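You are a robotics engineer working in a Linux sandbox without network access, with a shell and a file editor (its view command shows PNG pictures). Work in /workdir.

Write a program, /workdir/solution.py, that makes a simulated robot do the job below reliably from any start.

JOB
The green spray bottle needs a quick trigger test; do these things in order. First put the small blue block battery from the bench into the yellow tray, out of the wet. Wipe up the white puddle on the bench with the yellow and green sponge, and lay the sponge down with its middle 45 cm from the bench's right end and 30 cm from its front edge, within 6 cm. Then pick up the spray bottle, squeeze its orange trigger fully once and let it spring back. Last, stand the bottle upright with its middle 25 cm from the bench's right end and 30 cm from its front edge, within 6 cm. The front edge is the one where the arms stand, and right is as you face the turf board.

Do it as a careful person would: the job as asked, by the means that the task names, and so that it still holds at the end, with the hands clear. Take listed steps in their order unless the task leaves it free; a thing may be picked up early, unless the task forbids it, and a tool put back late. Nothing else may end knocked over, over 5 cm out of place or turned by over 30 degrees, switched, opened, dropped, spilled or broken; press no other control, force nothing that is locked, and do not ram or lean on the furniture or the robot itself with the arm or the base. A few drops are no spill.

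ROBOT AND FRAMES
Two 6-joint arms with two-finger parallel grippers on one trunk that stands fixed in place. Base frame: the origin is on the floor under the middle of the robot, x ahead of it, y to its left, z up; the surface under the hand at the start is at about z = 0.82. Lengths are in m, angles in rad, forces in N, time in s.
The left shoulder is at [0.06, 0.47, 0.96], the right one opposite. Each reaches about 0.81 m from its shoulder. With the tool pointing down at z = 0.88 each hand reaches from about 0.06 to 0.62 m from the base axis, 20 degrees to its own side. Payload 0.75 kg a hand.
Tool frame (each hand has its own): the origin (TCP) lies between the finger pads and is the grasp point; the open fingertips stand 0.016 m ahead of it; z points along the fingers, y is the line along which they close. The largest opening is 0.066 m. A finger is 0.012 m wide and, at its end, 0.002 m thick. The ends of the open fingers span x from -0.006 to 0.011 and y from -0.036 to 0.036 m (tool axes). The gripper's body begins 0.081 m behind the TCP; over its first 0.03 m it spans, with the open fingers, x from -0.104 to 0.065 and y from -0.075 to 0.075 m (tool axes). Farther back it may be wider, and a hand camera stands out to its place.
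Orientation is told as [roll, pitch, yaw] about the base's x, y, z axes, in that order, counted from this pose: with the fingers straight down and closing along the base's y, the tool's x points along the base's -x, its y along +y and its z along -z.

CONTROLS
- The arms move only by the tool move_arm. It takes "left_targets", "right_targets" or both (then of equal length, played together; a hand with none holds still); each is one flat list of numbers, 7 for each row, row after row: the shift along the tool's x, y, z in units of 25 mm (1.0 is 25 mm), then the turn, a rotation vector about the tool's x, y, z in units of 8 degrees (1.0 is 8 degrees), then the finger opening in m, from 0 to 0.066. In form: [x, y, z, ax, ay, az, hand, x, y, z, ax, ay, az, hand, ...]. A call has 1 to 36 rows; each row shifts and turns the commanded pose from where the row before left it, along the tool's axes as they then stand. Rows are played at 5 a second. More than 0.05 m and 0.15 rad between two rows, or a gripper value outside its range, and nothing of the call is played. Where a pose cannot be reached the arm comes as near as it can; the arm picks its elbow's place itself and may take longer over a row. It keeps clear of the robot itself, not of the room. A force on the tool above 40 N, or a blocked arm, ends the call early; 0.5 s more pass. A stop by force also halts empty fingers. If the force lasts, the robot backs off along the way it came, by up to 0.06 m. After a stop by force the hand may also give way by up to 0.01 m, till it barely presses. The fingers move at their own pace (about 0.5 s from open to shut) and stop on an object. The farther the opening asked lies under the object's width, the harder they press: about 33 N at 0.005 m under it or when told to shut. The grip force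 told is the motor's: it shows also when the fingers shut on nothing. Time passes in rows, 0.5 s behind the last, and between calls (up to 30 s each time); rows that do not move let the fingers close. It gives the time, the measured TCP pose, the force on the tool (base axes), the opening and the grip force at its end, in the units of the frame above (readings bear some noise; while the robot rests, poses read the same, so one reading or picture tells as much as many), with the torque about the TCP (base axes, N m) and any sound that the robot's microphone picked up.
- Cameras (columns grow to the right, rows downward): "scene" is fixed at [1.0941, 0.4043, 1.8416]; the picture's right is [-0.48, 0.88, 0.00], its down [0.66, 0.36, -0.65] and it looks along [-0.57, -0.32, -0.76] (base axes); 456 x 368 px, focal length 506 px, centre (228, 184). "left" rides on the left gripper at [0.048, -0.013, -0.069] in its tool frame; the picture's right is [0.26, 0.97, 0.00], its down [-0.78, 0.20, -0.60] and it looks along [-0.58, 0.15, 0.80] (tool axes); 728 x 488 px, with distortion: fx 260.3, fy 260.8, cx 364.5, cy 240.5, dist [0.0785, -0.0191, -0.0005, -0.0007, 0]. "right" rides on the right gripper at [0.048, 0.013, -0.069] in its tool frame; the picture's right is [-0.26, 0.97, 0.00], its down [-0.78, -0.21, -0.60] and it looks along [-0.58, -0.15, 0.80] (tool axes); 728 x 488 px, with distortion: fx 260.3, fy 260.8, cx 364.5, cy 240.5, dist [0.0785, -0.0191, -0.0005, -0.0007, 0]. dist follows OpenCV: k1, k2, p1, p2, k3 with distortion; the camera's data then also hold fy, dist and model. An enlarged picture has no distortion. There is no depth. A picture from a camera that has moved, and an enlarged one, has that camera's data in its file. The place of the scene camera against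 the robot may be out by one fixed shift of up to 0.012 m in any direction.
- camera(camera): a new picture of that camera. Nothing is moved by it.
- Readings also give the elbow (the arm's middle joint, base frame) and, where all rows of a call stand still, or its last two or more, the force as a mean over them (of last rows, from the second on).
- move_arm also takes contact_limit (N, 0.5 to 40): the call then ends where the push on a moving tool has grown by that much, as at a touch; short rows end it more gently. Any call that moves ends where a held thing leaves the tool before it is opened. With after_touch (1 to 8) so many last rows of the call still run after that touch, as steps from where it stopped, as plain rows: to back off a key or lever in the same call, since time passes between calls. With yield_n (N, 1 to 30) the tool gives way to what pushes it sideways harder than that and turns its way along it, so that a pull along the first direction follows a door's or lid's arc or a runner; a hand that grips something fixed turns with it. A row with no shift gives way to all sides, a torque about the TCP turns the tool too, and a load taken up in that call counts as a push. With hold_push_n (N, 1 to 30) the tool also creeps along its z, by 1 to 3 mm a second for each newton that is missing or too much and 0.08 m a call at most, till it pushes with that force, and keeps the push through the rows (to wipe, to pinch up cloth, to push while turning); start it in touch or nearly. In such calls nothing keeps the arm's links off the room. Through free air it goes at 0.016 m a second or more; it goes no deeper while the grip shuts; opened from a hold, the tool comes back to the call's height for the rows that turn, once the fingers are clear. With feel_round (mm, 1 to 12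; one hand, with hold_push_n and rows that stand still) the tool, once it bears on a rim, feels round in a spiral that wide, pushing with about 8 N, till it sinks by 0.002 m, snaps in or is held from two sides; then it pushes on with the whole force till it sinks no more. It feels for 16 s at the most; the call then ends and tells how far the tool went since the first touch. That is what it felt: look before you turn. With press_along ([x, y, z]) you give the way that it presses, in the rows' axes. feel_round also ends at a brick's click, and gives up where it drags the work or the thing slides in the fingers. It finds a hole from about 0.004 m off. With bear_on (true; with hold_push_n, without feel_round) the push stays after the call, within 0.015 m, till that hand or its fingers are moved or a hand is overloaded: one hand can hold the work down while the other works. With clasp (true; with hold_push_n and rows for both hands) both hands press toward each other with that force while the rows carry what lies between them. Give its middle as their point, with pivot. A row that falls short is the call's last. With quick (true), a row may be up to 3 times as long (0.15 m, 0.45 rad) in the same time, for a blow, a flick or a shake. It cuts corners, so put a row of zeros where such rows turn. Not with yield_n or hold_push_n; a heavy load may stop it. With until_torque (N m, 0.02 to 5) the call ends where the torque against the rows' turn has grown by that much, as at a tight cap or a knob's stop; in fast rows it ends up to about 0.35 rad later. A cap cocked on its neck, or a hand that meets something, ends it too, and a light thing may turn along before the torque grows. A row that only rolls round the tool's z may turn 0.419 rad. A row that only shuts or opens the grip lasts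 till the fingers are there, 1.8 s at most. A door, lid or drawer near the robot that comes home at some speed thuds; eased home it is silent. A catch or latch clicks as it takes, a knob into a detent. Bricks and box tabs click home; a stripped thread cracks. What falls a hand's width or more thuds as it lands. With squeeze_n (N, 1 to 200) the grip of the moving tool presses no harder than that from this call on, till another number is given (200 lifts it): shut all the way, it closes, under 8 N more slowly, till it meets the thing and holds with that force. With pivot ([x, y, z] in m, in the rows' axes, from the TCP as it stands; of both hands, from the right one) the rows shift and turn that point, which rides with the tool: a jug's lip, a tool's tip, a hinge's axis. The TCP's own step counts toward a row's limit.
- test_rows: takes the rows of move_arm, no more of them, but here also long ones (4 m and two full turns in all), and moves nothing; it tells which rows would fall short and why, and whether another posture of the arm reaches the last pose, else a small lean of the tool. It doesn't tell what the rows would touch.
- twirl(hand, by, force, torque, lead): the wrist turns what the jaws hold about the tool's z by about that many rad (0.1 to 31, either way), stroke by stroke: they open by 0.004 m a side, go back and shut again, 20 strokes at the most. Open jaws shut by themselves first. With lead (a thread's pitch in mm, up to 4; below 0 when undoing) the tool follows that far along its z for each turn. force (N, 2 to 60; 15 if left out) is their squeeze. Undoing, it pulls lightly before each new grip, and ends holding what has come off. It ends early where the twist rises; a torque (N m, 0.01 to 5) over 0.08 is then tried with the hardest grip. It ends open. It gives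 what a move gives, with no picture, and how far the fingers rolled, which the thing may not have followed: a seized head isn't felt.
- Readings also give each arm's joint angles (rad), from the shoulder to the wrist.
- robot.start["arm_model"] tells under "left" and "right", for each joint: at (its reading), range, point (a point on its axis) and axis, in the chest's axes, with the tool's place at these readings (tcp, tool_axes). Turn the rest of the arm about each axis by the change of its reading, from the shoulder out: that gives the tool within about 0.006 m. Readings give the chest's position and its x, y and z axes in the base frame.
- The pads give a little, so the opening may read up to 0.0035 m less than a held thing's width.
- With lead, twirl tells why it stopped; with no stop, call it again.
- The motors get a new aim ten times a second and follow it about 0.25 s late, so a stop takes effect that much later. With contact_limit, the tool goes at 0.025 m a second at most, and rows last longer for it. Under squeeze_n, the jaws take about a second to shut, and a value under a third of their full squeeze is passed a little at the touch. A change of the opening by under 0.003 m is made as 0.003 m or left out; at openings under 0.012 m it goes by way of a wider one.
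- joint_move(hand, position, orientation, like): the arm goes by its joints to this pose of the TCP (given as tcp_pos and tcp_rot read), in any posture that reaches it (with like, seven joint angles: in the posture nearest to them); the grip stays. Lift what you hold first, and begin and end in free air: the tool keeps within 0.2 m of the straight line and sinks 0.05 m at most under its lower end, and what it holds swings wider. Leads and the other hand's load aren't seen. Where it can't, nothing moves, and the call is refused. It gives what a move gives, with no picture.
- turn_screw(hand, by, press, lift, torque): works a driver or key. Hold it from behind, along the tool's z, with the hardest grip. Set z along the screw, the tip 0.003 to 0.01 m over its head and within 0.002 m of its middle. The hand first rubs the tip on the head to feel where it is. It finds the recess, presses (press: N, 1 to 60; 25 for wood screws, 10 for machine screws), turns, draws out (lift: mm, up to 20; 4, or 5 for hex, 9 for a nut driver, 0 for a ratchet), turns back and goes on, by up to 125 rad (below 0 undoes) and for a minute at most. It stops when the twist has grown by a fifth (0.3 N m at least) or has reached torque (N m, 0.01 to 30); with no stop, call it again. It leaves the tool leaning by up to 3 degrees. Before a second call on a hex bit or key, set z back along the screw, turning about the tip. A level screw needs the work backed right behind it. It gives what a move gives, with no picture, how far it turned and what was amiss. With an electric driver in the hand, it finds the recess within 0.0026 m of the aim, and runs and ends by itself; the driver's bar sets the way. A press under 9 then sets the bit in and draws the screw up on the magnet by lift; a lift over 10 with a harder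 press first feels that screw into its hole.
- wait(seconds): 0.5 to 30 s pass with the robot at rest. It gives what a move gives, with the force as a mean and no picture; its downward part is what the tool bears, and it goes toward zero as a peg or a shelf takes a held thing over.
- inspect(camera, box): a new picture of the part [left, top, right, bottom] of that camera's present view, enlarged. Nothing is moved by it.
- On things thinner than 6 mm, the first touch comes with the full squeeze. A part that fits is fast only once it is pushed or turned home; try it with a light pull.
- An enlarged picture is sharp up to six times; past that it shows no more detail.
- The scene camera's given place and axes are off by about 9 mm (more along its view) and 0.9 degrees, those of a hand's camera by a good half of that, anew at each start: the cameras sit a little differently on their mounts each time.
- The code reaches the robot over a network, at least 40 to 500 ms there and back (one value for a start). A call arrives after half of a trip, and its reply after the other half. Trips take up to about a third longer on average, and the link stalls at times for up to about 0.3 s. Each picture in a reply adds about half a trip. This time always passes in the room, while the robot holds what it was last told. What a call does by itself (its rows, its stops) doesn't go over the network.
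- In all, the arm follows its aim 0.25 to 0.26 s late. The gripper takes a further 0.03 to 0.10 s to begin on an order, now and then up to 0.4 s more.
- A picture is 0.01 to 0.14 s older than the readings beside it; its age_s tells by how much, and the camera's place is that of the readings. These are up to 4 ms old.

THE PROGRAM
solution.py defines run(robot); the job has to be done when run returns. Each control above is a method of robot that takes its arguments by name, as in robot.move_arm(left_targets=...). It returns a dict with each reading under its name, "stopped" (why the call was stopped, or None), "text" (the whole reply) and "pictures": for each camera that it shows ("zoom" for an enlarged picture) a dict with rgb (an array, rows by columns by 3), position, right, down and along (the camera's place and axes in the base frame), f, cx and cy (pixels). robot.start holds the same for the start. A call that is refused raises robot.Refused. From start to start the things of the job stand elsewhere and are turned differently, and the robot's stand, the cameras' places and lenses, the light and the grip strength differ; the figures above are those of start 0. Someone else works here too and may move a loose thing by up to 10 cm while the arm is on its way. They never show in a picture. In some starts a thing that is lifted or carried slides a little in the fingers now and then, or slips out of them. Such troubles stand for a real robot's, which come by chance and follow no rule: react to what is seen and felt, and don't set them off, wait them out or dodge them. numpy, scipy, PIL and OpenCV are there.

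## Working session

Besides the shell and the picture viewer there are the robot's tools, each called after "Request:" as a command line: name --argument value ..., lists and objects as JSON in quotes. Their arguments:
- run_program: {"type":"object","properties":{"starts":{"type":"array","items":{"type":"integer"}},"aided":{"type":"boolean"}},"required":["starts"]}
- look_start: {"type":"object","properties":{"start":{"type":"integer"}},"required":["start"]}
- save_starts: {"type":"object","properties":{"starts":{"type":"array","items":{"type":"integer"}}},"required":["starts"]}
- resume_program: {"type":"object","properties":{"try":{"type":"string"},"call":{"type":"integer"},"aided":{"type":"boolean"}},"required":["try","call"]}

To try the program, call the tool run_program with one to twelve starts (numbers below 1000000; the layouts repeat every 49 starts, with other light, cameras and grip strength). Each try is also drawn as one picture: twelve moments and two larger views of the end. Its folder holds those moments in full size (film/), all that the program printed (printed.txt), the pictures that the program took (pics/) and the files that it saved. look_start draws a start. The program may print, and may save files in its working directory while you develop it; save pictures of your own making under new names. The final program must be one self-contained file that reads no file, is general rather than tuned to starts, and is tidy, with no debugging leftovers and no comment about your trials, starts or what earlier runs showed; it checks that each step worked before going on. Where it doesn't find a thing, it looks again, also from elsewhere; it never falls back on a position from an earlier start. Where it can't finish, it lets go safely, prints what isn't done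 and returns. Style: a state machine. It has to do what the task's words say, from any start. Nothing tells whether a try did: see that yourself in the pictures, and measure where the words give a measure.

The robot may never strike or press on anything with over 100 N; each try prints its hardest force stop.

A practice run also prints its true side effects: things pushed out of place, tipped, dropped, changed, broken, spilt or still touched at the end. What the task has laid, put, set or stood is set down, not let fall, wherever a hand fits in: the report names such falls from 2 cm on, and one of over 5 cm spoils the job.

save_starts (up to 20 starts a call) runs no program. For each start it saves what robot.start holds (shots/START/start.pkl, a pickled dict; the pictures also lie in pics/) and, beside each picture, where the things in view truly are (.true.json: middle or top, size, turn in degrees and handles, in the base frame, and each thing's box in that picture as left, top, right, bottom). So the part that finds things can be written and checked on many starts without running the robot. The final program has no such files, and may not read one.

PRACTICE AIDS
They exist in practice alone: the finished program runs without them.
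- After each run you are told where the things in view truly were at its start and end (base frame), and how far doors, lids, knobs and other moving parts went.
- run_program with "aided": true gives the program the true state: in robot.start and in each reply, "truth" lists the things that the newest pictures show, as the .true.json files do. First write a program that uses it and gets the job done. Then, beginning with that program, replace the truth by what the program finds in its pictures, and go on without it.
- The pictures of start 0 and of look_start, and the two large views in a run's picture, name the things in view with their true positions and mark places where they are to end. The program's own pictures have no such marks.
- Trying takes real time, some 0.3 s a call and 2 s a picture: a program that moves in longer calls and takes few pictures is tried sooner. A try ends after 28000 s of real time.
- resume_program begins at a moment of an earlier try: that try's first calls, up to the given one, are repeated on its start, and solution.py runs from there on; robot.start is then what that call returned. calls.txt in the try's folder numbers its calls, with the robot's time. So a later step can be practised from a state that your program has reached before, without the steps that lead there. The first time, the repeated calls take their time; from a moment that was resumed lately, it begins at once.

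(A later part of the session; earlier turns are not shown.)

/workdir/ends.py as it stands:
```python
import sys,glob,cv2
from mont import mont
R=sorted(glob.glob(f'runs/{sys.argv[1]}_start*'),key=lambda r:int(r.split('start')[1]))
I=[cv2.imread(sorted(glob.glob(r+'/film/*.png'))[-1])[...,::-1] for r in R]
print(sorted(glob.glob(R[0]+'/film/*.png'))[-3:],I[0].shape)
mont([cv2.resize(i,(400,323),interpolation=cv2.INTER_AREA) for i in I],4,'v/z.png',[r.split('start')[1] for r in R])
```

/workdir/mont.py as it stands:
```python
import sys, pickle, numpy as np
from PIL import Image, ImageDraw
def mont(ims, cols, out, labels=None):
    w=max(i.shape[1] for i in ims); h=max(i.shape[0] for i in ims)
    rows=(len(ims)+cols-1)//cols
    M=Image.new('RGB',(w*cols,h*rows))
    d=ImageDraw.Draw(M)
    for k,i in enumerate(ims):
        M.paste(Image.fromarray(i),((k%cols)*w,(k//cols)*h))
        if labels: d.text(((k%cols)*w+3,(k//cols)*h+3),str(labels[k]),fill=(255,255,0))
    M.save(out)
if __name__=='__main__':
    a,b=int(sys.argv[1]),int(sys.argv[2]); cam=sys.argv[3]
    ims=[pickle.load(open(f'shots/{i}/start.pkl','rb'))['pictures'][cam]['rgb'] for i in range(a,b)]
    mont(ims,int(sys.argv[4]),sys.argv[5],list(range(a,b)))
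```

Request:
run_program --starts '[337,338,339,340,341,342,343,344,345,346,347,348]'

```text
start 337: the program ran to its end; ended at 312 s after 162 calls; force stops 0; side effects: none; picture: runs/059_start337/film.png
truly, at the start (base frame, m): block battery middle [0.492, -0.047, 0.828], turned -166.0 degrees; samples tray middle [0.486, 0.342, 0.84], turned -116.0 degrees; sponge middle [0.294, 0.192, 0.836]; bench top top [0.615, 0.37, 0.82], turned -90.0 degrees; small spray bottle trigger middle [0.282, -0.226, 1.0], turned to -0.0 degrees (shut 0.0, open 20.0); small spray bottle middle [0.309, -0.24, 0.932], turned -28.0 degrees; barbed tee middle [0.453, 0.327, 0.831], turned -116.0 degrees; barbed end stop middle [0.496, 0.294, 0.831], turned -126.0 degrees; filter head middle [0.685, -0.13, 0.917], turned -90.0 degrees; barbed elbow middle [0.482, 0.386, 0.831], turned -116.0 degrees; barbed joiner middle [0.528, 0.355, 0.831], turned -108.0 degrees; pipe offcut middle [0.365, 0.45, 0.828], turned -90.0 degrees; sprinkler cap with the brown nozzle middle [0.69, -0.035, 0.946], turned -90.0 degrees; filter bowl middle [0.685, -0.13, 0.861], turned -90.0 degrees; sprinkler riser with the brown nozzle middle [0.69, -0.035, 0.9], slid to -0.0 (shut 0.0, open 0.08); tall pop-up sprinkler middle [0.69, -0.035, 0.88], turned -90.0 degrees
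truly, at the end (base frame, m): block battery middle [0.495, 0.351, 0.831], turned -114.0 degrees; samples tray middle [0.488, 0.34, 0.84], turned -116.0 degrees; sponge middle [0.547, 0.055, 0.836]; bench top top [0.615, 0.37, 0.82], turned -90.0 degrees; small spray bottle trigger middle [0.564, -0.147, 1.0], turned to -0.0 degrees (shut 0.0, open 20.0); small spray bottle middle [0.538, -0.163, 0.932], turned -150.0 degrees; pipe offcut middle [0.365, 0.45, 0.828], turned -90.0 degrees; barbed tee middle [0.455, 0.325, 0.831], turned -116.0 degrees; barbed elbow middle [0.484, 0.384, 0.831], turned -116.0 degrees; barbed end stop middle [0.498, 0.292, 0.831], turned -126.0 degrees; barbed joiner middle [0.53, 0.353, 0.831], turned -108.0 degrees
truly, parts that move: small spray bottle trigger turns from 0 (shut) to 20 (open) degrees: -0 at the start, -0 to 20 on the way, -0 at the end; sprinkler riser with the brown nozzle slides from 0 (shut) to 80 (open) mm: -0 at the start, -0 to -0 on the way, -0 at the end; sprinkler riser with the green nozzle slides from 0 (shut) to 45 (open) mm: -0 at the start, -0 to -0 on the way, -0 at the end

start 338: the program ran to its end; ended at 260 s after 161 calls; force stops 0; side effects: none; picture: runs/059_start338/film.png
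truly, at the start (base frame, m): block battery middle [0.565, 0.111, 0.828], turned -42.0 degrees; samples tray middle [0.547, 0.285, 0.84], turned 83.0 degrees; sponge middle [0.399, 0.221, 0.836]; bench top top [0.565, 0.37, 0.82], turned -90.0 degrees; small spray bottle trigger middle [0.239, -0.221, 1.0], turned to -0.0 degrees (shut 0.0, open 20.0); small spray bottle middle [0.268, -0.23, 0.932], turned -18.0 degrees; barbed joiner middle [0.511, 0.259, 0.831], turned 91.0 degrees; barbed elbow middle [0.565, 0.244, 0.831], turned 82.0 degrees; barbed end stop middle [0.523, 0.327, 0.831], turned 73.0 degrees; barbed tee middle [0.573, 0.31, 0.831], turned 83.0 degrees; pipe offcut middle [0.366, 0.45, 0.828], turned -90.0 degrees; filter head middle [0.686, -0.13, 0.917], turned -90.0 degrees; sprinkler cap with the brown nozzle middle [0.691, -0.035, 0.946], turned -90.0 degrees; catch cup middle [0.681, 0.14, 0.868], turned -90.0 degrees; filter bowl middle [0.686, -0.13, 0.861], turned -90.0 degrees; sprinkler riser with the brown nozzle middle [0.691, -0.035, 0.9], slid to -0.0 (shut 0.0, open 0.08)
truly, at the end (base frame, m): block battery middle [0.555, 0.277, 0.831], turned -70.0 degrees; samples tray middle [0.549, 0.285, 0.84], turned 82.0 degrees; sponge middle [0.49, 0.052, 0.836]; bench top top [0.565, 0.37, 0.82], turned -90.0 degrees; small spray bottle trigger middle [0.519, -0.144, 1.0], turned to -0.0 degrees (shut 0.0, open 20.0); small spray bottle middle [0.492, -0.159, 0.932], turned -150.0 degrees; pipe offcut middle [0.366, 0.45, 0.828], turned -90.0 degrees; barbed end stop middle [0.525, 0.327, 0.831], turned 72.0 degrees; barbed joiner middle [0.513, 0.259, 0.831], turned 90.0 degrees; barbed tee middle [0.576, 0.309, 0.831],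 turned 89.0 degrees; barbed elbow middle [0.567, 0.244, 0.831], turned 82.0 degrees
truly, parts that move: small spray bottle trigger turns from 0 (shut) to 20 (open) degrees: -0 at the start, -0 to 20 on the way, -0 at the end; sprinkler riser with the brown nozzle slides from 0 (shut) to 80 (open) mm: -0 at the start, -0 to -0 on the way, -0 at the end; sprinkler riser with the green nozzle slides from 0 (shut) to 45 (open) mm: -0 at the start, -0 to -0 on the way, -0 at the end; drip line bleed lever turns from 0 (shut) to 90 (open) degrees: 0 at the start, 0 to 0 on the way, 0 at the end; blue tap lever turns from 0 (shut) to 90 (open) degrees: 0 at the start, 0 to 0 on the way, 0 at the end; red mains valve lever turns from 0 (shut) to 90 (open) degrees: -0 at the start, -0 to -0 on the way, -0 at the end; drip line diaphragm stem slides from 0 (shut) to 6 (open) mm: -0 at the start, -0 to -0 on the way, -0 at the end

start 339: the program ran to its end; ended at 383 s after 185 calls; force stops 0; side effects: none; picture: runs/059_start339/film.png
truly, at the start (base frame, m): block battery middle [0.543, 0.081, 0.828], turned 1.0 degrees; samples tray middle [0.54, 0.35, 0.84], turned 124.0 degrees; sponge middle [0.347, 0.17, 0.836]; bench top top [0.615, 0.37, 0.82], turned -90.0 degrees; small spray bottle trigger middle [0.374, -0.137, 1.0], turned to -0.0 degrees (shut 0.0, open 20.0); small spray bottle middle [0.397, -0.117, 0.932], turned 40.0 degrees; barbed joiner middle [0.53, 0.307, 0.831], turned 132.0 degrees; barbed end stop middle [0.494, 0.366, 0.831], turned 114.0 degrees; pipe offcut middle [0.38, 0.45, 0.828], turned -90.0 degrees
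truly, at the end (base frame, m): block battery middle [0.546, 0.341, 0.831], turned 122.0 degrees; samples tray middle [0.539, 0.352, 0.84], turned 124.0 degrees; sponge middle [0.538, 0.047, 0.836]; bench top top [0.615, 0.37, 0.82], turned -90.0 degrees; small spray bottle trigger middle [0.563, -0.134, 1.0], turned to -0.0 degrees (shut 0.0, open 20.0); small spray bottle middle [0.536, -0.149, 0.932], turned -150.0 degrees; pipe offcut middle [0.38, 0.45, 0.828], turned -90.0 degrees; barbed end stop middle [0.493, 0.366, 0.831], turned 114.0 degrees; barbed joiner middle [0.53, 0.307, 0.831], turned 132.0 degrees; barbed tee middle [0.543, 0.386, 0.831], turned 124.0 degrees; barbed elbow middle [0.58, 0.331, 0.831], turned 124.0 degrees
truly, parts that move: small spray bottle trigger turns from 0 (shut) to 20 (open) degrees: -0 at the start, -0 to 20 on the way, -0 at the end; sprinkler riser with the brown nozzle slides from 0 (shut) to 80 (open) mm: -0 at the start, -0 to -0 on the way, -0 at the end; sprinkler riser with the green nozzle slides from 0 (shut) to 45 (open) mm: -0 at the start, -0 to -0 on the way, -0 at the end
stand_bottle: the right arm stopped in row 13 (right hand): the held thing left the tool; the commanded pose is now the measured one

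start 340: the program ran to its end; ended at 321 s after 165 calls; force stops 0; side effects: none; picture: runs/059_start340/film.png
truly, at the start (base frame, m): block battery middle [0.61, 0.178, 0.828], turned 80.0 degrees; samples tray middle [0.546, 0.379, 0.84], turned -27.0 degrees; sponge middle [0.373, 0.295, 0.836]; small spray bottle trigger middle [0.312, -0.093, 1.0], turned to -0.0 degrees (shut 0.0, open 20.0); small spray bottle middle [0.338, -0.077, 0.932], turned 32.0 degrees; measuring jug middle [0.36, 0.735, 0.892], turned -90.0 degrees; insulating tape middle [0.545, 0.735, 0.829], turned -90.0 degrees; pipe offcut middle [0.412, 0.5, 0.828], turned -90.0 degrees; cross screwdriver middle [0.545, 0.92, 0.835], turned -86.0 degrees
truly, at the end (base frame, m): block battery middle [0.541, 0.381, 0.831], turned 93.0 degrees; samples tray middle [0.55, 0.378, 0.84], turned -27.0 degrees; sponge middle [0.524, 0.081, 0.836]; bench top top [0.615, 0.42, 0.82], turned -90.0 degrees; small spray bottle trigger middle [0.498, -0.129, 1.0], turned to -0.0 degrees (shut 0.0, open 20.0); small spray bottle middle [0.519, -0.107, 0.932], turned 47.0 degrees; pipe offcut middle [0.412, 0.5, 0.828], turned -90.0 degrees; barbed elbow middle [0.506, 0.374, 0.831], turned -27.0 degrees; barbed joiner middle [0.538, 0.42, 0.831], turned -19.0 degrees; barbed tee middle [0.565, 0.345, 0.831], turned -27.0 degrees; measuring jug middle [0.36, 0.735, 0.892], turned -90.0 degrees; barbed end stop middle [0.598, 0.386, 0.831], turned -37.0 degrees
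truly, parts that move: small spray bottle trigger turns from 0 (shut) to 20 (open) degrees: -0 at the start, -0 to 20 on the way, -0 at the end; sprinkler riser with the green nozzle slides from 0 (shut) to 45 (open) mm: -0 at the start, -0 to -0 on the way, -0 at the end; sprinkler riser with the brown nozzle slides from 0 (shut) to 80 (open) mm: -0 at the start, -0 to -0 on the way, -0 at the end

start 341: the program ran to its end; ended at 257 s after 165 calls; force stops 0; side effects: none; picture: runs/059_start341/film.png
truly, at the start (base frame, m): block battery middle [0.648, 0.097, 0.828], turned 34.0 degrees; samples tray middle [0.573, 0.227, 0.84], turned -90.0 degrees; sponge middle [0.405, 0.284, 0.836]; bench top top [0.665, 0.37, 0.82], turned -90.0 degrees; small spray bottle trigger middle [0.493, -0.186, 1.0], turned to -0.0 degrees (shut 0.0, open 20.0); small spray bottle middle [0.504, -0.215, 0.932], turned -69.0 degrees; barbed tee middle [0.55, 0.199, 0.831], turned -90.0 degrees; barbed elbow middle [0.55, 0.265, 0.831], turned -90.0 degrees; barbed end stop middle [0.603, 0.188, 0.831], turned -100.0 degrees; barbed joiner middle [0.605, 0.257, 0.831], turned -82.0 degrees; pipe offcut middle [0.451, 0.45, 0.828], turned -90.0 degrees
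truly, at the end (base frame, m): block battery middle [0.571, 0.248, 0.831], turned 34.0 degrees; samples tray middle [0.569, 0.24, 0.84], turned -86.0 degrees; sponge middle [0.573, 0.033, 0.836]; bench top top [0.665, 0.37, 0.82], turned -90.0 degrees; small spray bottle trigger middle [0.613, -0.119, 1.0], turned to -0.0 degrees (shut 0.0, open 20.0); small spray bottle middle [0.588, -0.136, 0.933], turned -148.0 degrees; pipe offcut middle [0.451, 0.45, 0.828], turned -90.0 degrees; measuring jug middle [0.41, 0.685, 0.892], turned -90.0 degrees; barbed elbow middle [0.544, 0.275, 0.831], turned -86.0 degrees; barbed tee middle [0.548, 0.21, 0.831], turned -86.0 degrees; barbed joiner middle [0.6, 0.271, 0.831], turned -78.0 degrees
truly, parts that move: small spray bottle trigger turns from 0 (shut) to 20 (open) degrees: -0 at the start, -0 to 20 on the way, -0 at the end; sprinkler riser with the green nozzle slides from 0 (shut) to 45 (open) mm: -0 at the start, -0 to -0 on the way, -0 at the end; sprinkler riser with the brown nozzle slides from 0 (shut) to 80 (open) mm: -0 at the start, -0 to -0 on the way, -0 at the end; blue tap lever turns from 0 (shut) to 90 (open) degrees: 0 at the start, 0 to 0 on the way, 0 at the end; drip line bleed lever turns from 0 (shut) to 90 (open) degrees: 0 at the start, 0 to 0 on the way, 0 at the end

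start 342: the program ran to its end; ended at 410 s after 262 calls; force stops 0; side effects: none; picture: runs/059_start342/film.png
truly, at the start (base frame, m): block battery middle [0.622, 0.226, 0.828], turned -6.0 degrees; samples tray middle [0.518, 0.398, 0.84], turned -141.0 degrees; sponge middle [0.322, 0.229, 0.836]; bench top top [0.615, 0.42, 0.82], turned -90.0 degrees; small spray bottle trigger middle [0.427, -0.131, 1.0], turned to -0.0 degrees (shut 0.0, open 20.0); small spray bottle middle [0.431, -0.1, 0.932], turned 82.0 degrees; barbed end stop middle [0.506, 0.351, 0.831], turned -151.0 degrees; barbed tee middle [0.482, 0.398, 0.831], turned -141.0 degrees; barbed joiner middle [0.561, 0.392, 0.831], turned -133.0 degrees; pipe offcut middle [0.4, 0.5, 0.828], turned -90.0 degrees; barbed elbow middle [0.533, 0.44, 0.831], turned -141.0 degrees; catch cup middle [0.715, 0.19, 0.868], turned -90.0 degrees
truly, at the end (base frame, m): block battery middle [0.526, 0.405, 0.831], turned 38.0 degrees; samples tray middle [0.517, 0.395, 0.84], turned -141.0 degrees; sponge middle [0.545, 0.099, 0.836]; bench top top [0.615, 0.42, 0.82], turned -90.0 degrees; small spray bottle middle [0.52, -0.126, 0.932], turned 28.0 degrees; pipe offcut middle [0.4, 0.5, 0.828], turned -90.0 degrees; barbed tee middle [0.482, 0.397, 0.831], turned -141.0 degrees; barbed end stop middle [0.505, 0.348, 0.831], turned -151.0 degrees; barbed elbow middle [0.534, 0.438, 0.831], turned -141.0 degrees; barbed joiner middle [0.562, 0.39, 0.831], turned -133.0 degrees
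truly, parts that move: small spray bottle trigger turns from 0 (shut) to 20 (open) degrees: -0 at the start, -0 to 20 on the way, -0 at the end; sprinkler riser with the brown nozzle slides from 0 (shut) to 80 (open) mm: -0 at the start, -0 to -0 on the way, -0 at the end; sprinkler riser with the green nozzle slides from 0 (shut) to 45 (open) mm: -0 at the start, -0 to -0 on the way, -0 at the end
pick_battery: the left arm stopped in row 6 (left hand): the held thing left the tool; the commanded pose is now the measured one
pick_sponge: the left arm stopped in row 5 (left hand): the held thing left the tool; the commanded pose is now the measured one

start 343: the program ran to its end; ended at 275 s after 165 calls; force stops 0; side effects: none; picture: runs/059_start343/film.png
truly, at the start (base frame, m): block battery middle [0.632, 0.061, 0.828], turned -97.0 degrees; samples tray middle [0.559, 0.257, 0.84], turned 73.0 degrees; sponge middle [0.423, 0.25, 0.836]; bench top top [0.615, 0.37, 0.82], turned -90.0 degrees; small spray bottle trigger middle [0.406, -0.121, 1.001], turned to -0.0 degrees (shut 0.0, open 20.0); small spray bottle middle [0.377, -0.112, 0.933], turned 162.0 degrees; barbed joiner middle [0.52, 0.238, 0.831], turned 81.0 degrees; barbed elbow middle [0.57, 0.214, 0.831], turned 73.0 degrees; barbed end stop middle [0.543, 0.303, 0.831], turned 63.0 degrees; barbed tee middle [0.589, 0.277, 0.831], turned 73.0 degrees; pipe offcut middle [0.412, 0.45, 0.828], turned -90.0 degrees; sprinkler cap with the brown nozzle middle [0.737, -0.035, 0.946], turned -90.0 degrees; filter head middle [0.732, -0.13, 0.917], turned -90.0 degrees; sprinkler riser with the brown nozzle middle [0.737, -0.035, 0.9], slid to -0.0 (shut 0.0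, open 0.08); tall pop-up sprinkler middle [0.737, -0.035, 0.88], turned -90.0 degrees; filter bowl middle [0.732, -0.13, 0.861], turned -90.0 degrees
truly, at the end (base frame, m): block battery middle [0.562, 0.248, 0.831], turned -75.0 degrees; samples tray middle [0.561, 0.256, 0.84], turned 73.0 degrees; sponge middle [0.549, 0.05, 0.836]; bench top top [0.615, 0.37, 0.82], turned -90.0 degrees; small spray bottle trigger middle [0.577, -0.136, 1.0], turned to -0.0 degrees (shut 0.0, open 20.0); small spray bottle middle [0.55, -0.15, 0.932], turned -151.0 degrees; pipe offcut middle [0.412, 0.45, 0.828], turned -90.0 degrees; measuring jug middle [0.36, 0.685, 0.892], turned -90.0 degrees; barbed end stop middle [0.545, 0.302, 0.831], turned 63.0 degrees; barbed joiner middle [0.522, 0.237, 0.831], turned 81.0 degrees
truly, parts that move: small spray bottle trigger turns from 0 (shut) to 20 (open) degrees: -0 at the start, -0 to 20 on the way, -0 at the end; sprinkler riser with the brown nozzle slides from 0 (shut) to 80 (open) mm: -0 at the start, -0 to -0 on the way, -0 at the end; sprinkler riser with the green nozzle slides from 0 (shut) to 45 (open) mm: -0 at the start, -0 to -0 on the way, -0 at the end; drip line bleed lever turns from 0 (shut) to 90 (open) degrees: 0 at the start, 0 to 0 on the way, 0 at the end

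start 344: the program ran to its end; ended at 414 s after 220 calls; force stops 0; side effects: none; picture: runs/059_start344/film.png
truly, at the start (base frame, m): block battery middle [0.57, 0.2, 0.828], turned 7.0 degrees; samples tray middle [0.521, 0.311, 0.84], turned 174.0 degrees; sponge middle [0.284, 0.145, 0.836]; bench top top [0.615, 0.37, 0.82], turned -90.0 degrees; small spray bottle trigger middle [0.432, -0.28, 1.0], turned to -0.0 degrees (shut 0.0, open 20.0); small spray bottle middle [0.455, -0.259, 0.932], turned 43.0 degrees; measuring jug middle [0.36, 0.685, 0.892], turned -90.0 degrees; insulating tape middle [0.545, 0.685, 0.829], turned -90.0 degrees; cross screwdriver middle [0.545, 0.87, 0.835], turned -86.0 degrees; pipe offcut middle [0.38, 0.45, 0.828], turned -90.0 degrees; station module middle [0.656, 0.73, 0.837], turned -93.0 degrees; filter head middle [0.7, -0.13, 0.917], turned -90.0 degrees; station module middle [0.668, 0.794, 0.837], turned -76.0 degrees; station module middle [0.653, 0.86, 0.837], turned -96.0 degrees; sprinkler cap with the brown nozzle middle [0.705, -0.035, 0.946], turned -90.0 degrees; filter bowl middle [0.7, -0.13, 0.861], turned -90.0 degrees
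truly, at the end (base frame, m): block battery middle [0.536, 0.311, 0.831], turned -83.0 degrees; samples tray middle [0.525, 0.31, 0.84], turned 174.0 degrees; sponge middle [0.532, 0.051, 0.836]; bench top top [0.615, 0.37, 0.82], turned -90.0 degrees; small spray bottle middle [0.517, -0.173, 0.932], turned 30.0 degrees; pipe offcut middle [0.38, 0.45, 0.828], turned -90.0 degrees; barbed tee middle [0.499, 0.335, 0.831], turned 174.0 degrees; barbed end stop middle [0.483, 0.284, 0.831], turned 164.0 degrees; measuring jug middle [0.36, 0.685, 0.892], turned -90.0 degrees; barbed joiner middle [0.551, 0.275, 0.831], turned -178.0 degrees; barbed elbow middle [0.565, 0.328, 0.831], turned 174.0 degrees
truly, parts that move: small spray bottle trigger turns from 0 (shut) to 20 (open) degrees: -0 at the start, -0 to 20 on the way, -0 at the end; sprinkler riser with the brown nozzle slides from 0 (shut) to 80 (open) mm: -0 at the start, -0 to -0 on the way, -0 at the end; sprinkler riser with the green nozzle slides from 0 (shut) to 45 (open) mm: -0 at the start, -0 to -0 on the way, -0 at the end; blue tap lever turns from 0 (shut) to 90 (open) degrees: 0 at the start, 0 to 0 on the way, 0 at the end
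hand_on: the left arm stopped in row 8 (left hand): the held thing left the tool; the commanded pose is now the measured one
pick_battery: the battery is not in sight

start 345: the program ran to its end; ended at 331 s after 176 calls; force stops 0; side effects: none; picture: runs/059_start345/film.png
truly, at the start (base frame, m): block battery middle [0.59, 0.165, 0.828], turned -96.0 degrees; samples tray middle [0.557, 0.315, 0.84], turned -78.0 degrees; sponge middle [0.397, 0.197, 0.836]; bench top top [0.615, 0.37, 0.82], turned -90.0 degrees; small spray bottle trigger middle [0.248, -0.205, 1.0], turned to -0.0 degrees (shut 0.0, open 20.0); small spray bottle middle [0.279, -0.199, 0.932], turned 10.0 degrees; measuring jug middle [0.36, 0.685, 0.892], turned -90.0 degrees; insulating tape middle [0.545, 0.685, 0.829], turned -90.0 degrees; cross screwdriver middle [0.545, 0.87, 0.835], turned -86.0 degrees; pipe offcut middle [0.405, 0.45, 0.828], turned -90.0 degrees; station module middle [0.656, 0.73, 0.837], turned -93.0 degrees; station module middle [0.668, 0.794, 0.837], turned -76.0 degrees; filter head middle [0.725, -0.13, 0.917], turned -90.0 degrees; station module middle [0.653, 0.86, 0.837], turned -96.0 degrees; sprinkler cap with the brown nozzle middle [0.73, -0.035, 0.946], turned -90.0 degrees; sprinkler riser with the brown nozzle middle [0.73, -0.035, 0.9], slid to -0.0 (shut 0.0, open 0.08)
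truly, at the end (base frame, m): block battery middle [0.555, 0.322, 0.831], turned -77.0 degrees; samples tray middle [0.558, 0.315, 0.84], turned -77.0 degrees; sponge middle [0.538, 0.044, 0.836]; bench top top [0.615, 0.37, 0.82], turned -90.0 degrees; small spray bottle trigger middle [0.573, -0.143, 1.0], turned to -0.0 degrees (shut 0.0, open 20.0); small spray bottle middle [0.546, -0.158, 0.932], turned -151.0 degrees; pipe offcut middle [0.405, 0.45, 0.828], turned -90.0 degrees; barbed elbow middle [0.527, 0.347, 0.831], turned -77.0 degrees; measuring jug middle [0.36, 0.685, 0.892], turned -90.0 degrees; barbed tee middle [0.542, 0.282, 0.831], turned -77.0 degrees; barbed joiner middle [0.583, 0.351, 0.831], turned -69.0 degrees; barbed end stop middle [0.595, 0.283, 0.831], turned -87.0 degrees
truly, parts that move: small spray bottle trigger turns from 0 (shut) to 20 (open) degrees: -0 at the start, -0 to 20 on the way, -0 at the end; sprinkler riser with the brown nozzle slides from 0 (shut) to 80 (open) mm: -0 at the start, -0 to -0 on the way, -0 at the end; sprinkler riser with the green nozzle slides from 0 (shut) to 45 (open) mm: -0 at the start, -0 to -0 on the way, -0 at the end; drip line bleed lever turns from 0 (shut) to 90 (open) degrees: 0 at the start, 0 to 0 on the way, 0 at the end

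start 346: the program ran to its end; ended at 333 s after 212 calls; force stops 0; side effects: none; picture: runs/059_start346/film.png
truly, at the start (base frame, m): block battery middle [0.65, 0.142, 0.828], turned 159.0 degrees; samples tray middle [0.583, 0.437, 0.84], turned 77.0 degrees; sponge middle [0.355, 0.33, 0.836]; bench top top [0.615, 0.47, 0.82], turned -90.0 degrees; small spray bottle trigger middle [0.328, -0.122, 1.0], turned to -0.0 degrees (shut 0.0, open 20.0); small spray bottle middle [0.326, -0.153, 0.932], turned -94.0 degrees; barbed joiner middle [0.545, 0.415, 0.831], turned 85.0 degrees; barbed elbow middle [0.597, 0.395, 0.831], turned 77.0 degrees; sprinkler cap with the brown nozzle middle [0.717, 0.065, 0.946], turned -90.0 degrees
truly, at the end (base frame, m): block battery middle [0.587, 0.429, 0.831], turned -87.0 degrees; samples tray middle [0.586, 0.436, 0.84], turned 77.0 degrees; sponge middle [0.549, 0.158, 0.836]; bench top top [0.615, 0.47, 0.82], turned -90.0 degrees; small spray bottle trigger middle [0.55, -0.046, 1.0], turned to -0.0 degrees (shut 0.0, open 20.0); small spray bottle middle [0.528, -0.067, 0.932], turned -136.0 degrees; pipe offcut middle [0.392, 0.55, 0.828], turned -90.0 degrees; barbed joiner middle [0.548, 0.414, 0.831], turned 85.0 degrees; barbed end stop middle [0.566, 0.481, 0.831], turned 67.0 degrees; barbed elbow middle [0.6, 0.394, 0.831], turned 77.0 degrees
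truly, parts that move: small spray bottle trigger turns from 0 (shut) to 20 (open) degrees: -0 at the start, -0 to 20 on the way, -0 at the end; sprinkler riser with the green nozzle slides from 0 (shut) to 45 (open) mm: -0 at the start, -0 to -0 on the way, -0 at the end; sprinkler riser with the brown nozzle slides from 0 (shut) to 80 (open) mm: -0 at the start, -0 to -0 on the way, -0 at the end
pick_sponge: a finger has come down on the sponge

start 347: the program ran to its end; ended at 259 s after 160 calls; force stops 0; side effects: none; picture: runs/059_start347/film.png
truly, at the start (base frame, m): block battery middle [0.509, 0.033, 0.828], turned 29.0 degrees; samples tray middle [0.566, 0.203, 0.84], turned -117.0 degrees; sponge middle [0.325, 0.137, 0.836]; bench top top [0.615, 0.32, 0.82], turned -90.0 degrees; small spray bottle trigger middle [0.322, -0.219, 1.0], turned to -0.0 degrees (shut 0.0, open 20.0); small spray bottle middle [0.291, -0.223, 0.932], turned -173.0 degrees; barbed tee middle [0.533, 0.189, 0.831], turned -117.0 degrees; barbed end stop middle [0.574, 0.155, 0.831], turned -127.0 degrees; barbed elbow middle [0.563, 0.247, 0.831], turned -117.0 degrees; barbed joiner middle [0.608, 0.215, 0.831], turned -109.0 degrees; pipe offcut middle [0.406, 0.4, 0.828], turned -90.0 degrees; filter head middle [0.726, -0.18, 0.917], turned -90.0 degrees; sprinkler cap with the brown nozzle middle [0.731, -0.085, 0.946], turned -90.0 degrees; filter bowl middle [0.726, -0.18, 0.861], turned -90.0 degrees; sprinkler riser with the brown nozzle middle [0.731, -0.085, 0.9], slid to -0.0 (shut 0.0, open 0.08); tall pop-up sprinkler middle [0.731, -0.085, 0.88], turned -90.0 degrees
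truly, at the end (base frame, m): block battery middle [0.572, 0.215, 0.831], turned 64.0 degrees; samples tray middle [0.567, 0.203, 0.84], turned -117.0 degrees; sponge middle [0.549, 0.004, 0.836]; bench top top [0.615, 0.32, 0.82], turned -90.0 degrees; small spray bottle trigger middle [0.576, -0.188, 1.0], turned to -0.0 degrees (shut 0.0, open 20.0); small spray bottle middle [0.55, -0.203, 0.932], turned -150.0 degrees; pipe offcut middle [0.406, 0.4, 0.828], turned -90.0 degrees; barbed elbow middle [0.564, 0.247, 0.831], turned -117.0 degrees; barbed tee middle [0.534, 0.188, 0.831], turned -117.0 degrees
truly, parts that move: small spray bottle trigger turns from 0 (shut) to 20 (open) degrees: -0 at the start, -0 to 20 on the way, -0 at the end; sprinkler riser with the brown nozzle slides from 0 (shut) to 80 (open) mm: -0 at the start, -0 to -0 on the way, -0 at the end; sprinkler riser with the green nozzle slides from 0 (shut) to 45 (open) mm: -0 at the start, -0 to -0 on the way, -0 at the end; drip line bleed lever turns from 0 (shut) to 90 (open) degrees: 0 at the start, 0 to 0 on the way, 0 at the end; blue tap lever turns from 0 (shut) to 90 (open) degrees: 0 at the start, 0 to 0 on the way, 0 at the end

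start 348: the program ran to its end; ended at 265 s after 163 calls; force stops 0; side effects: none; picture: runs/059_start348/film.png
truly, at the start (base frame, m): block battery middle [0.56, -0.015, 0.828], turned -95.0 degrees; samples tray middle [0.515, 0.26, 0.84], turned 57.0 degrees; sponge middle [0.321, 0.198, 0.836]; bench top top [0.565, 0.37, 0.82], turned -90.0 degrees; small spray bottle trigger middle [0.317, -0.141, 1.0], turned to -0.0 degrees (shut 0.0, open 20.0); small spray bottle middle [0.347, -0.149, 0.932], turned -15.0 degrees; barbed joiner middle [0.472, 0.252, 0.831], turned 65.0 degrees; barbed elbow middle [0.514, 0.216, 0.831], turned 57.0 degrees; barbed end stop middle [0.512, 0.309, 0.831], turned 47.0 degrees; barbed tee middle [0.55, 0.271, 0.831], turned 57.0 degrees; catch cup middle [0.664, 0.14, 0.868], turned -90.0 degrees; sprinkler cap with the green nozzle middle [0.679, 0.035, 0.911], turned -90.0 degrees; sprinkler cap with the brown nozzle middle [0.674, -0.035, 0.946], turned -90.0 degrees; sprinkler riser with the green nozzle middle [0.679, 0.035, 0.882], slid to -0.0 (shut 0.0, open 0.045); pipe offcut middle [0.349, 0.45, 0.828], turned -90.0 degrees; sprinkler riser with the brown nozzle middle [0.674, -0.035, 0.9], slid to -0.0 (shut 0.0, open 0.08)
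truly, at the end (base frame, m): block battery middle [0.515, 0.249, 0.831], turned -94.0 degrees; samples tray middle [0.515, 0.259, 0.84], turned 57.0 degrees; sponge middle [0.492, 0.053, 0.836]; bench top top [0.565, 0.37, 0.82], turned -90.0 degrees; small spray bottle trigger middle [0.519, -0.141, 1.0], turned to -0.0 degrees (shut 0.0, open 20.0); small spray bottle middle [0.493, -0.156, 0.932], turned -149.0 degrees; pipe offcut middle [0.349, 0.45, 0.828], turned -90.0 degrees; barbed joiner middle [0.472, 0.252, 0.831], turned 65.0 degrees; barbed end stop middle [0.512, 0.308, 0.831], turned 47.0 degrees; barbed elbow middle [0.514, 0.215, 0.831], turned 57.0 degrees; barbed tee middle [0.55, 0.27, 0.831], turned 60.0 degrees
truly, parts that move: small spray bottle trigger turns from 0 (shut) to 20 (open) degrees: -0 at the start, -0 to 20 on the way, -0 at the end; sprinkler riser with the green nozzle slides from 0 (shut) to 45 (open) mm: -0 at the start, -0 to -0 on the way, -0 at the end; sprinkler riser with the brown nozzle slides from 0 (shut) to 80 (open) mm: -0 at the start, -0 to -0 on the way, -0 at the end; drip line bleed lever turns from 0 (shut) to 90 (open) degrees: 0 at the start, 0 to 0 on the way, 0 at the end; blue tap lever turns from 0 (shut) to 90 (open) degrees: 0 at the start, 0 to 0 on the way, 0 at the end; red mains valve lever turns from 0 (shut) to 90 (open) degrees: -0 at the start, -0 to -0 on the way, -0 at the end
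```

```bash
cd /workdir && md5sum solution.py && python3 ends.py 059 && python3 - <<'EOF'
import numpy as np
# start: bench top (x,y), sponge end, bottle end  (from the run's report)
D={337:((.615,.37),(.547,.055),(.538,-.163)),338:((.565,.37),(.49,.052),(.492,-.159)),339:((.615,.37),(.538,.047),(.536,-.149)),
340:((.615,.42),(.524,.081),(.519,-.107)),341:((.665,.37),(.573,.033),(.588,-.136)),342:((.615,.42),(.545,.099),(.52,-.126)),
343:((.615,.37),(.549,.05),(.55,-.15)),344:((.615,.37),(.532,.051),(.517,-.173)),345:((.615,.37),(.538,.044),(.546,-.158)),
346:((.615,.47),(.549,.158),(.528,-.067)),347:((.615,.32),(.549,.004),(.55,-.203)),348:((.565,.37),(.492,.053),(.493,-.156))}
for s,(b,sp,bo) in D.items():
    o=np.array(b)-[.375,.77]; print(s,round(100*np.linalg.norm(sp-o-[.3,.45]),1),round(100*np.linalg.norm(bo-o-[.3,.25]),1),end=' | ')
EOF
```

```text
972bd09eafb4c70349e6e0cbbd67d73b  solution.py
['runs/059_start337/film/09_224s.png', 'runs/059_start337/film/10_277s.png', 'runs/059_start337/film/11_312s.png'] (400, 640, 3)
337 0.9 1.3 | 338 0.2 0.9 | 339 0.4 0.4 | 340 2.5 2.2 | 341 2.4 1.4 | 342 0.5 3.3 | 343 0.9 1.0 | 344 0.8 3.3 | 345 0.6 1.0 | 346 1.2 2.1 | 347 1.0 1.0 | 348 0.4 0.7 | 
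```

View /workdir/v/z.png

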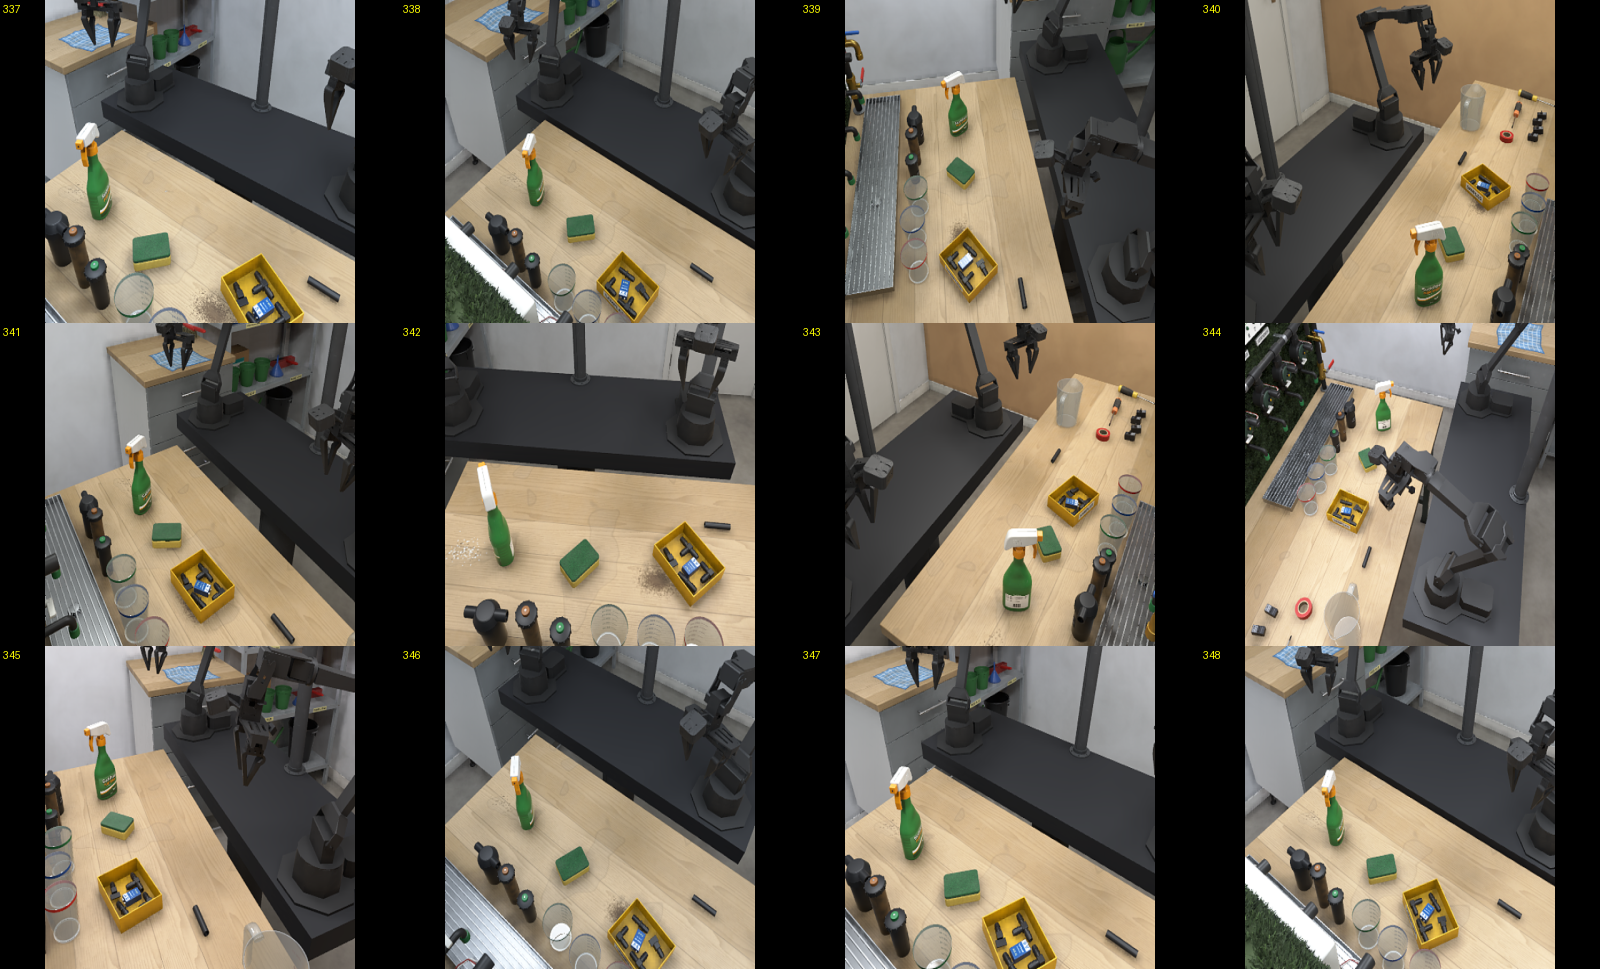

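```bash
cd /workdir && python3 - <<'EOF'
import cv2,glob
from mont import *
F=sorted(glob.glob('runs/059_start344/pics/*_right.png')); F=[F[2],F[3],F[-2],F[-1]]
mont([cv2.resize(cv2.imread(f)[...,::-1],None,fx=.5,fy=.5,interpolation=cv2.INTER_AREA) for f in F],4,'v/z.png',[f[-13:] for f in F])
EOF
```

```text
(no output)
```

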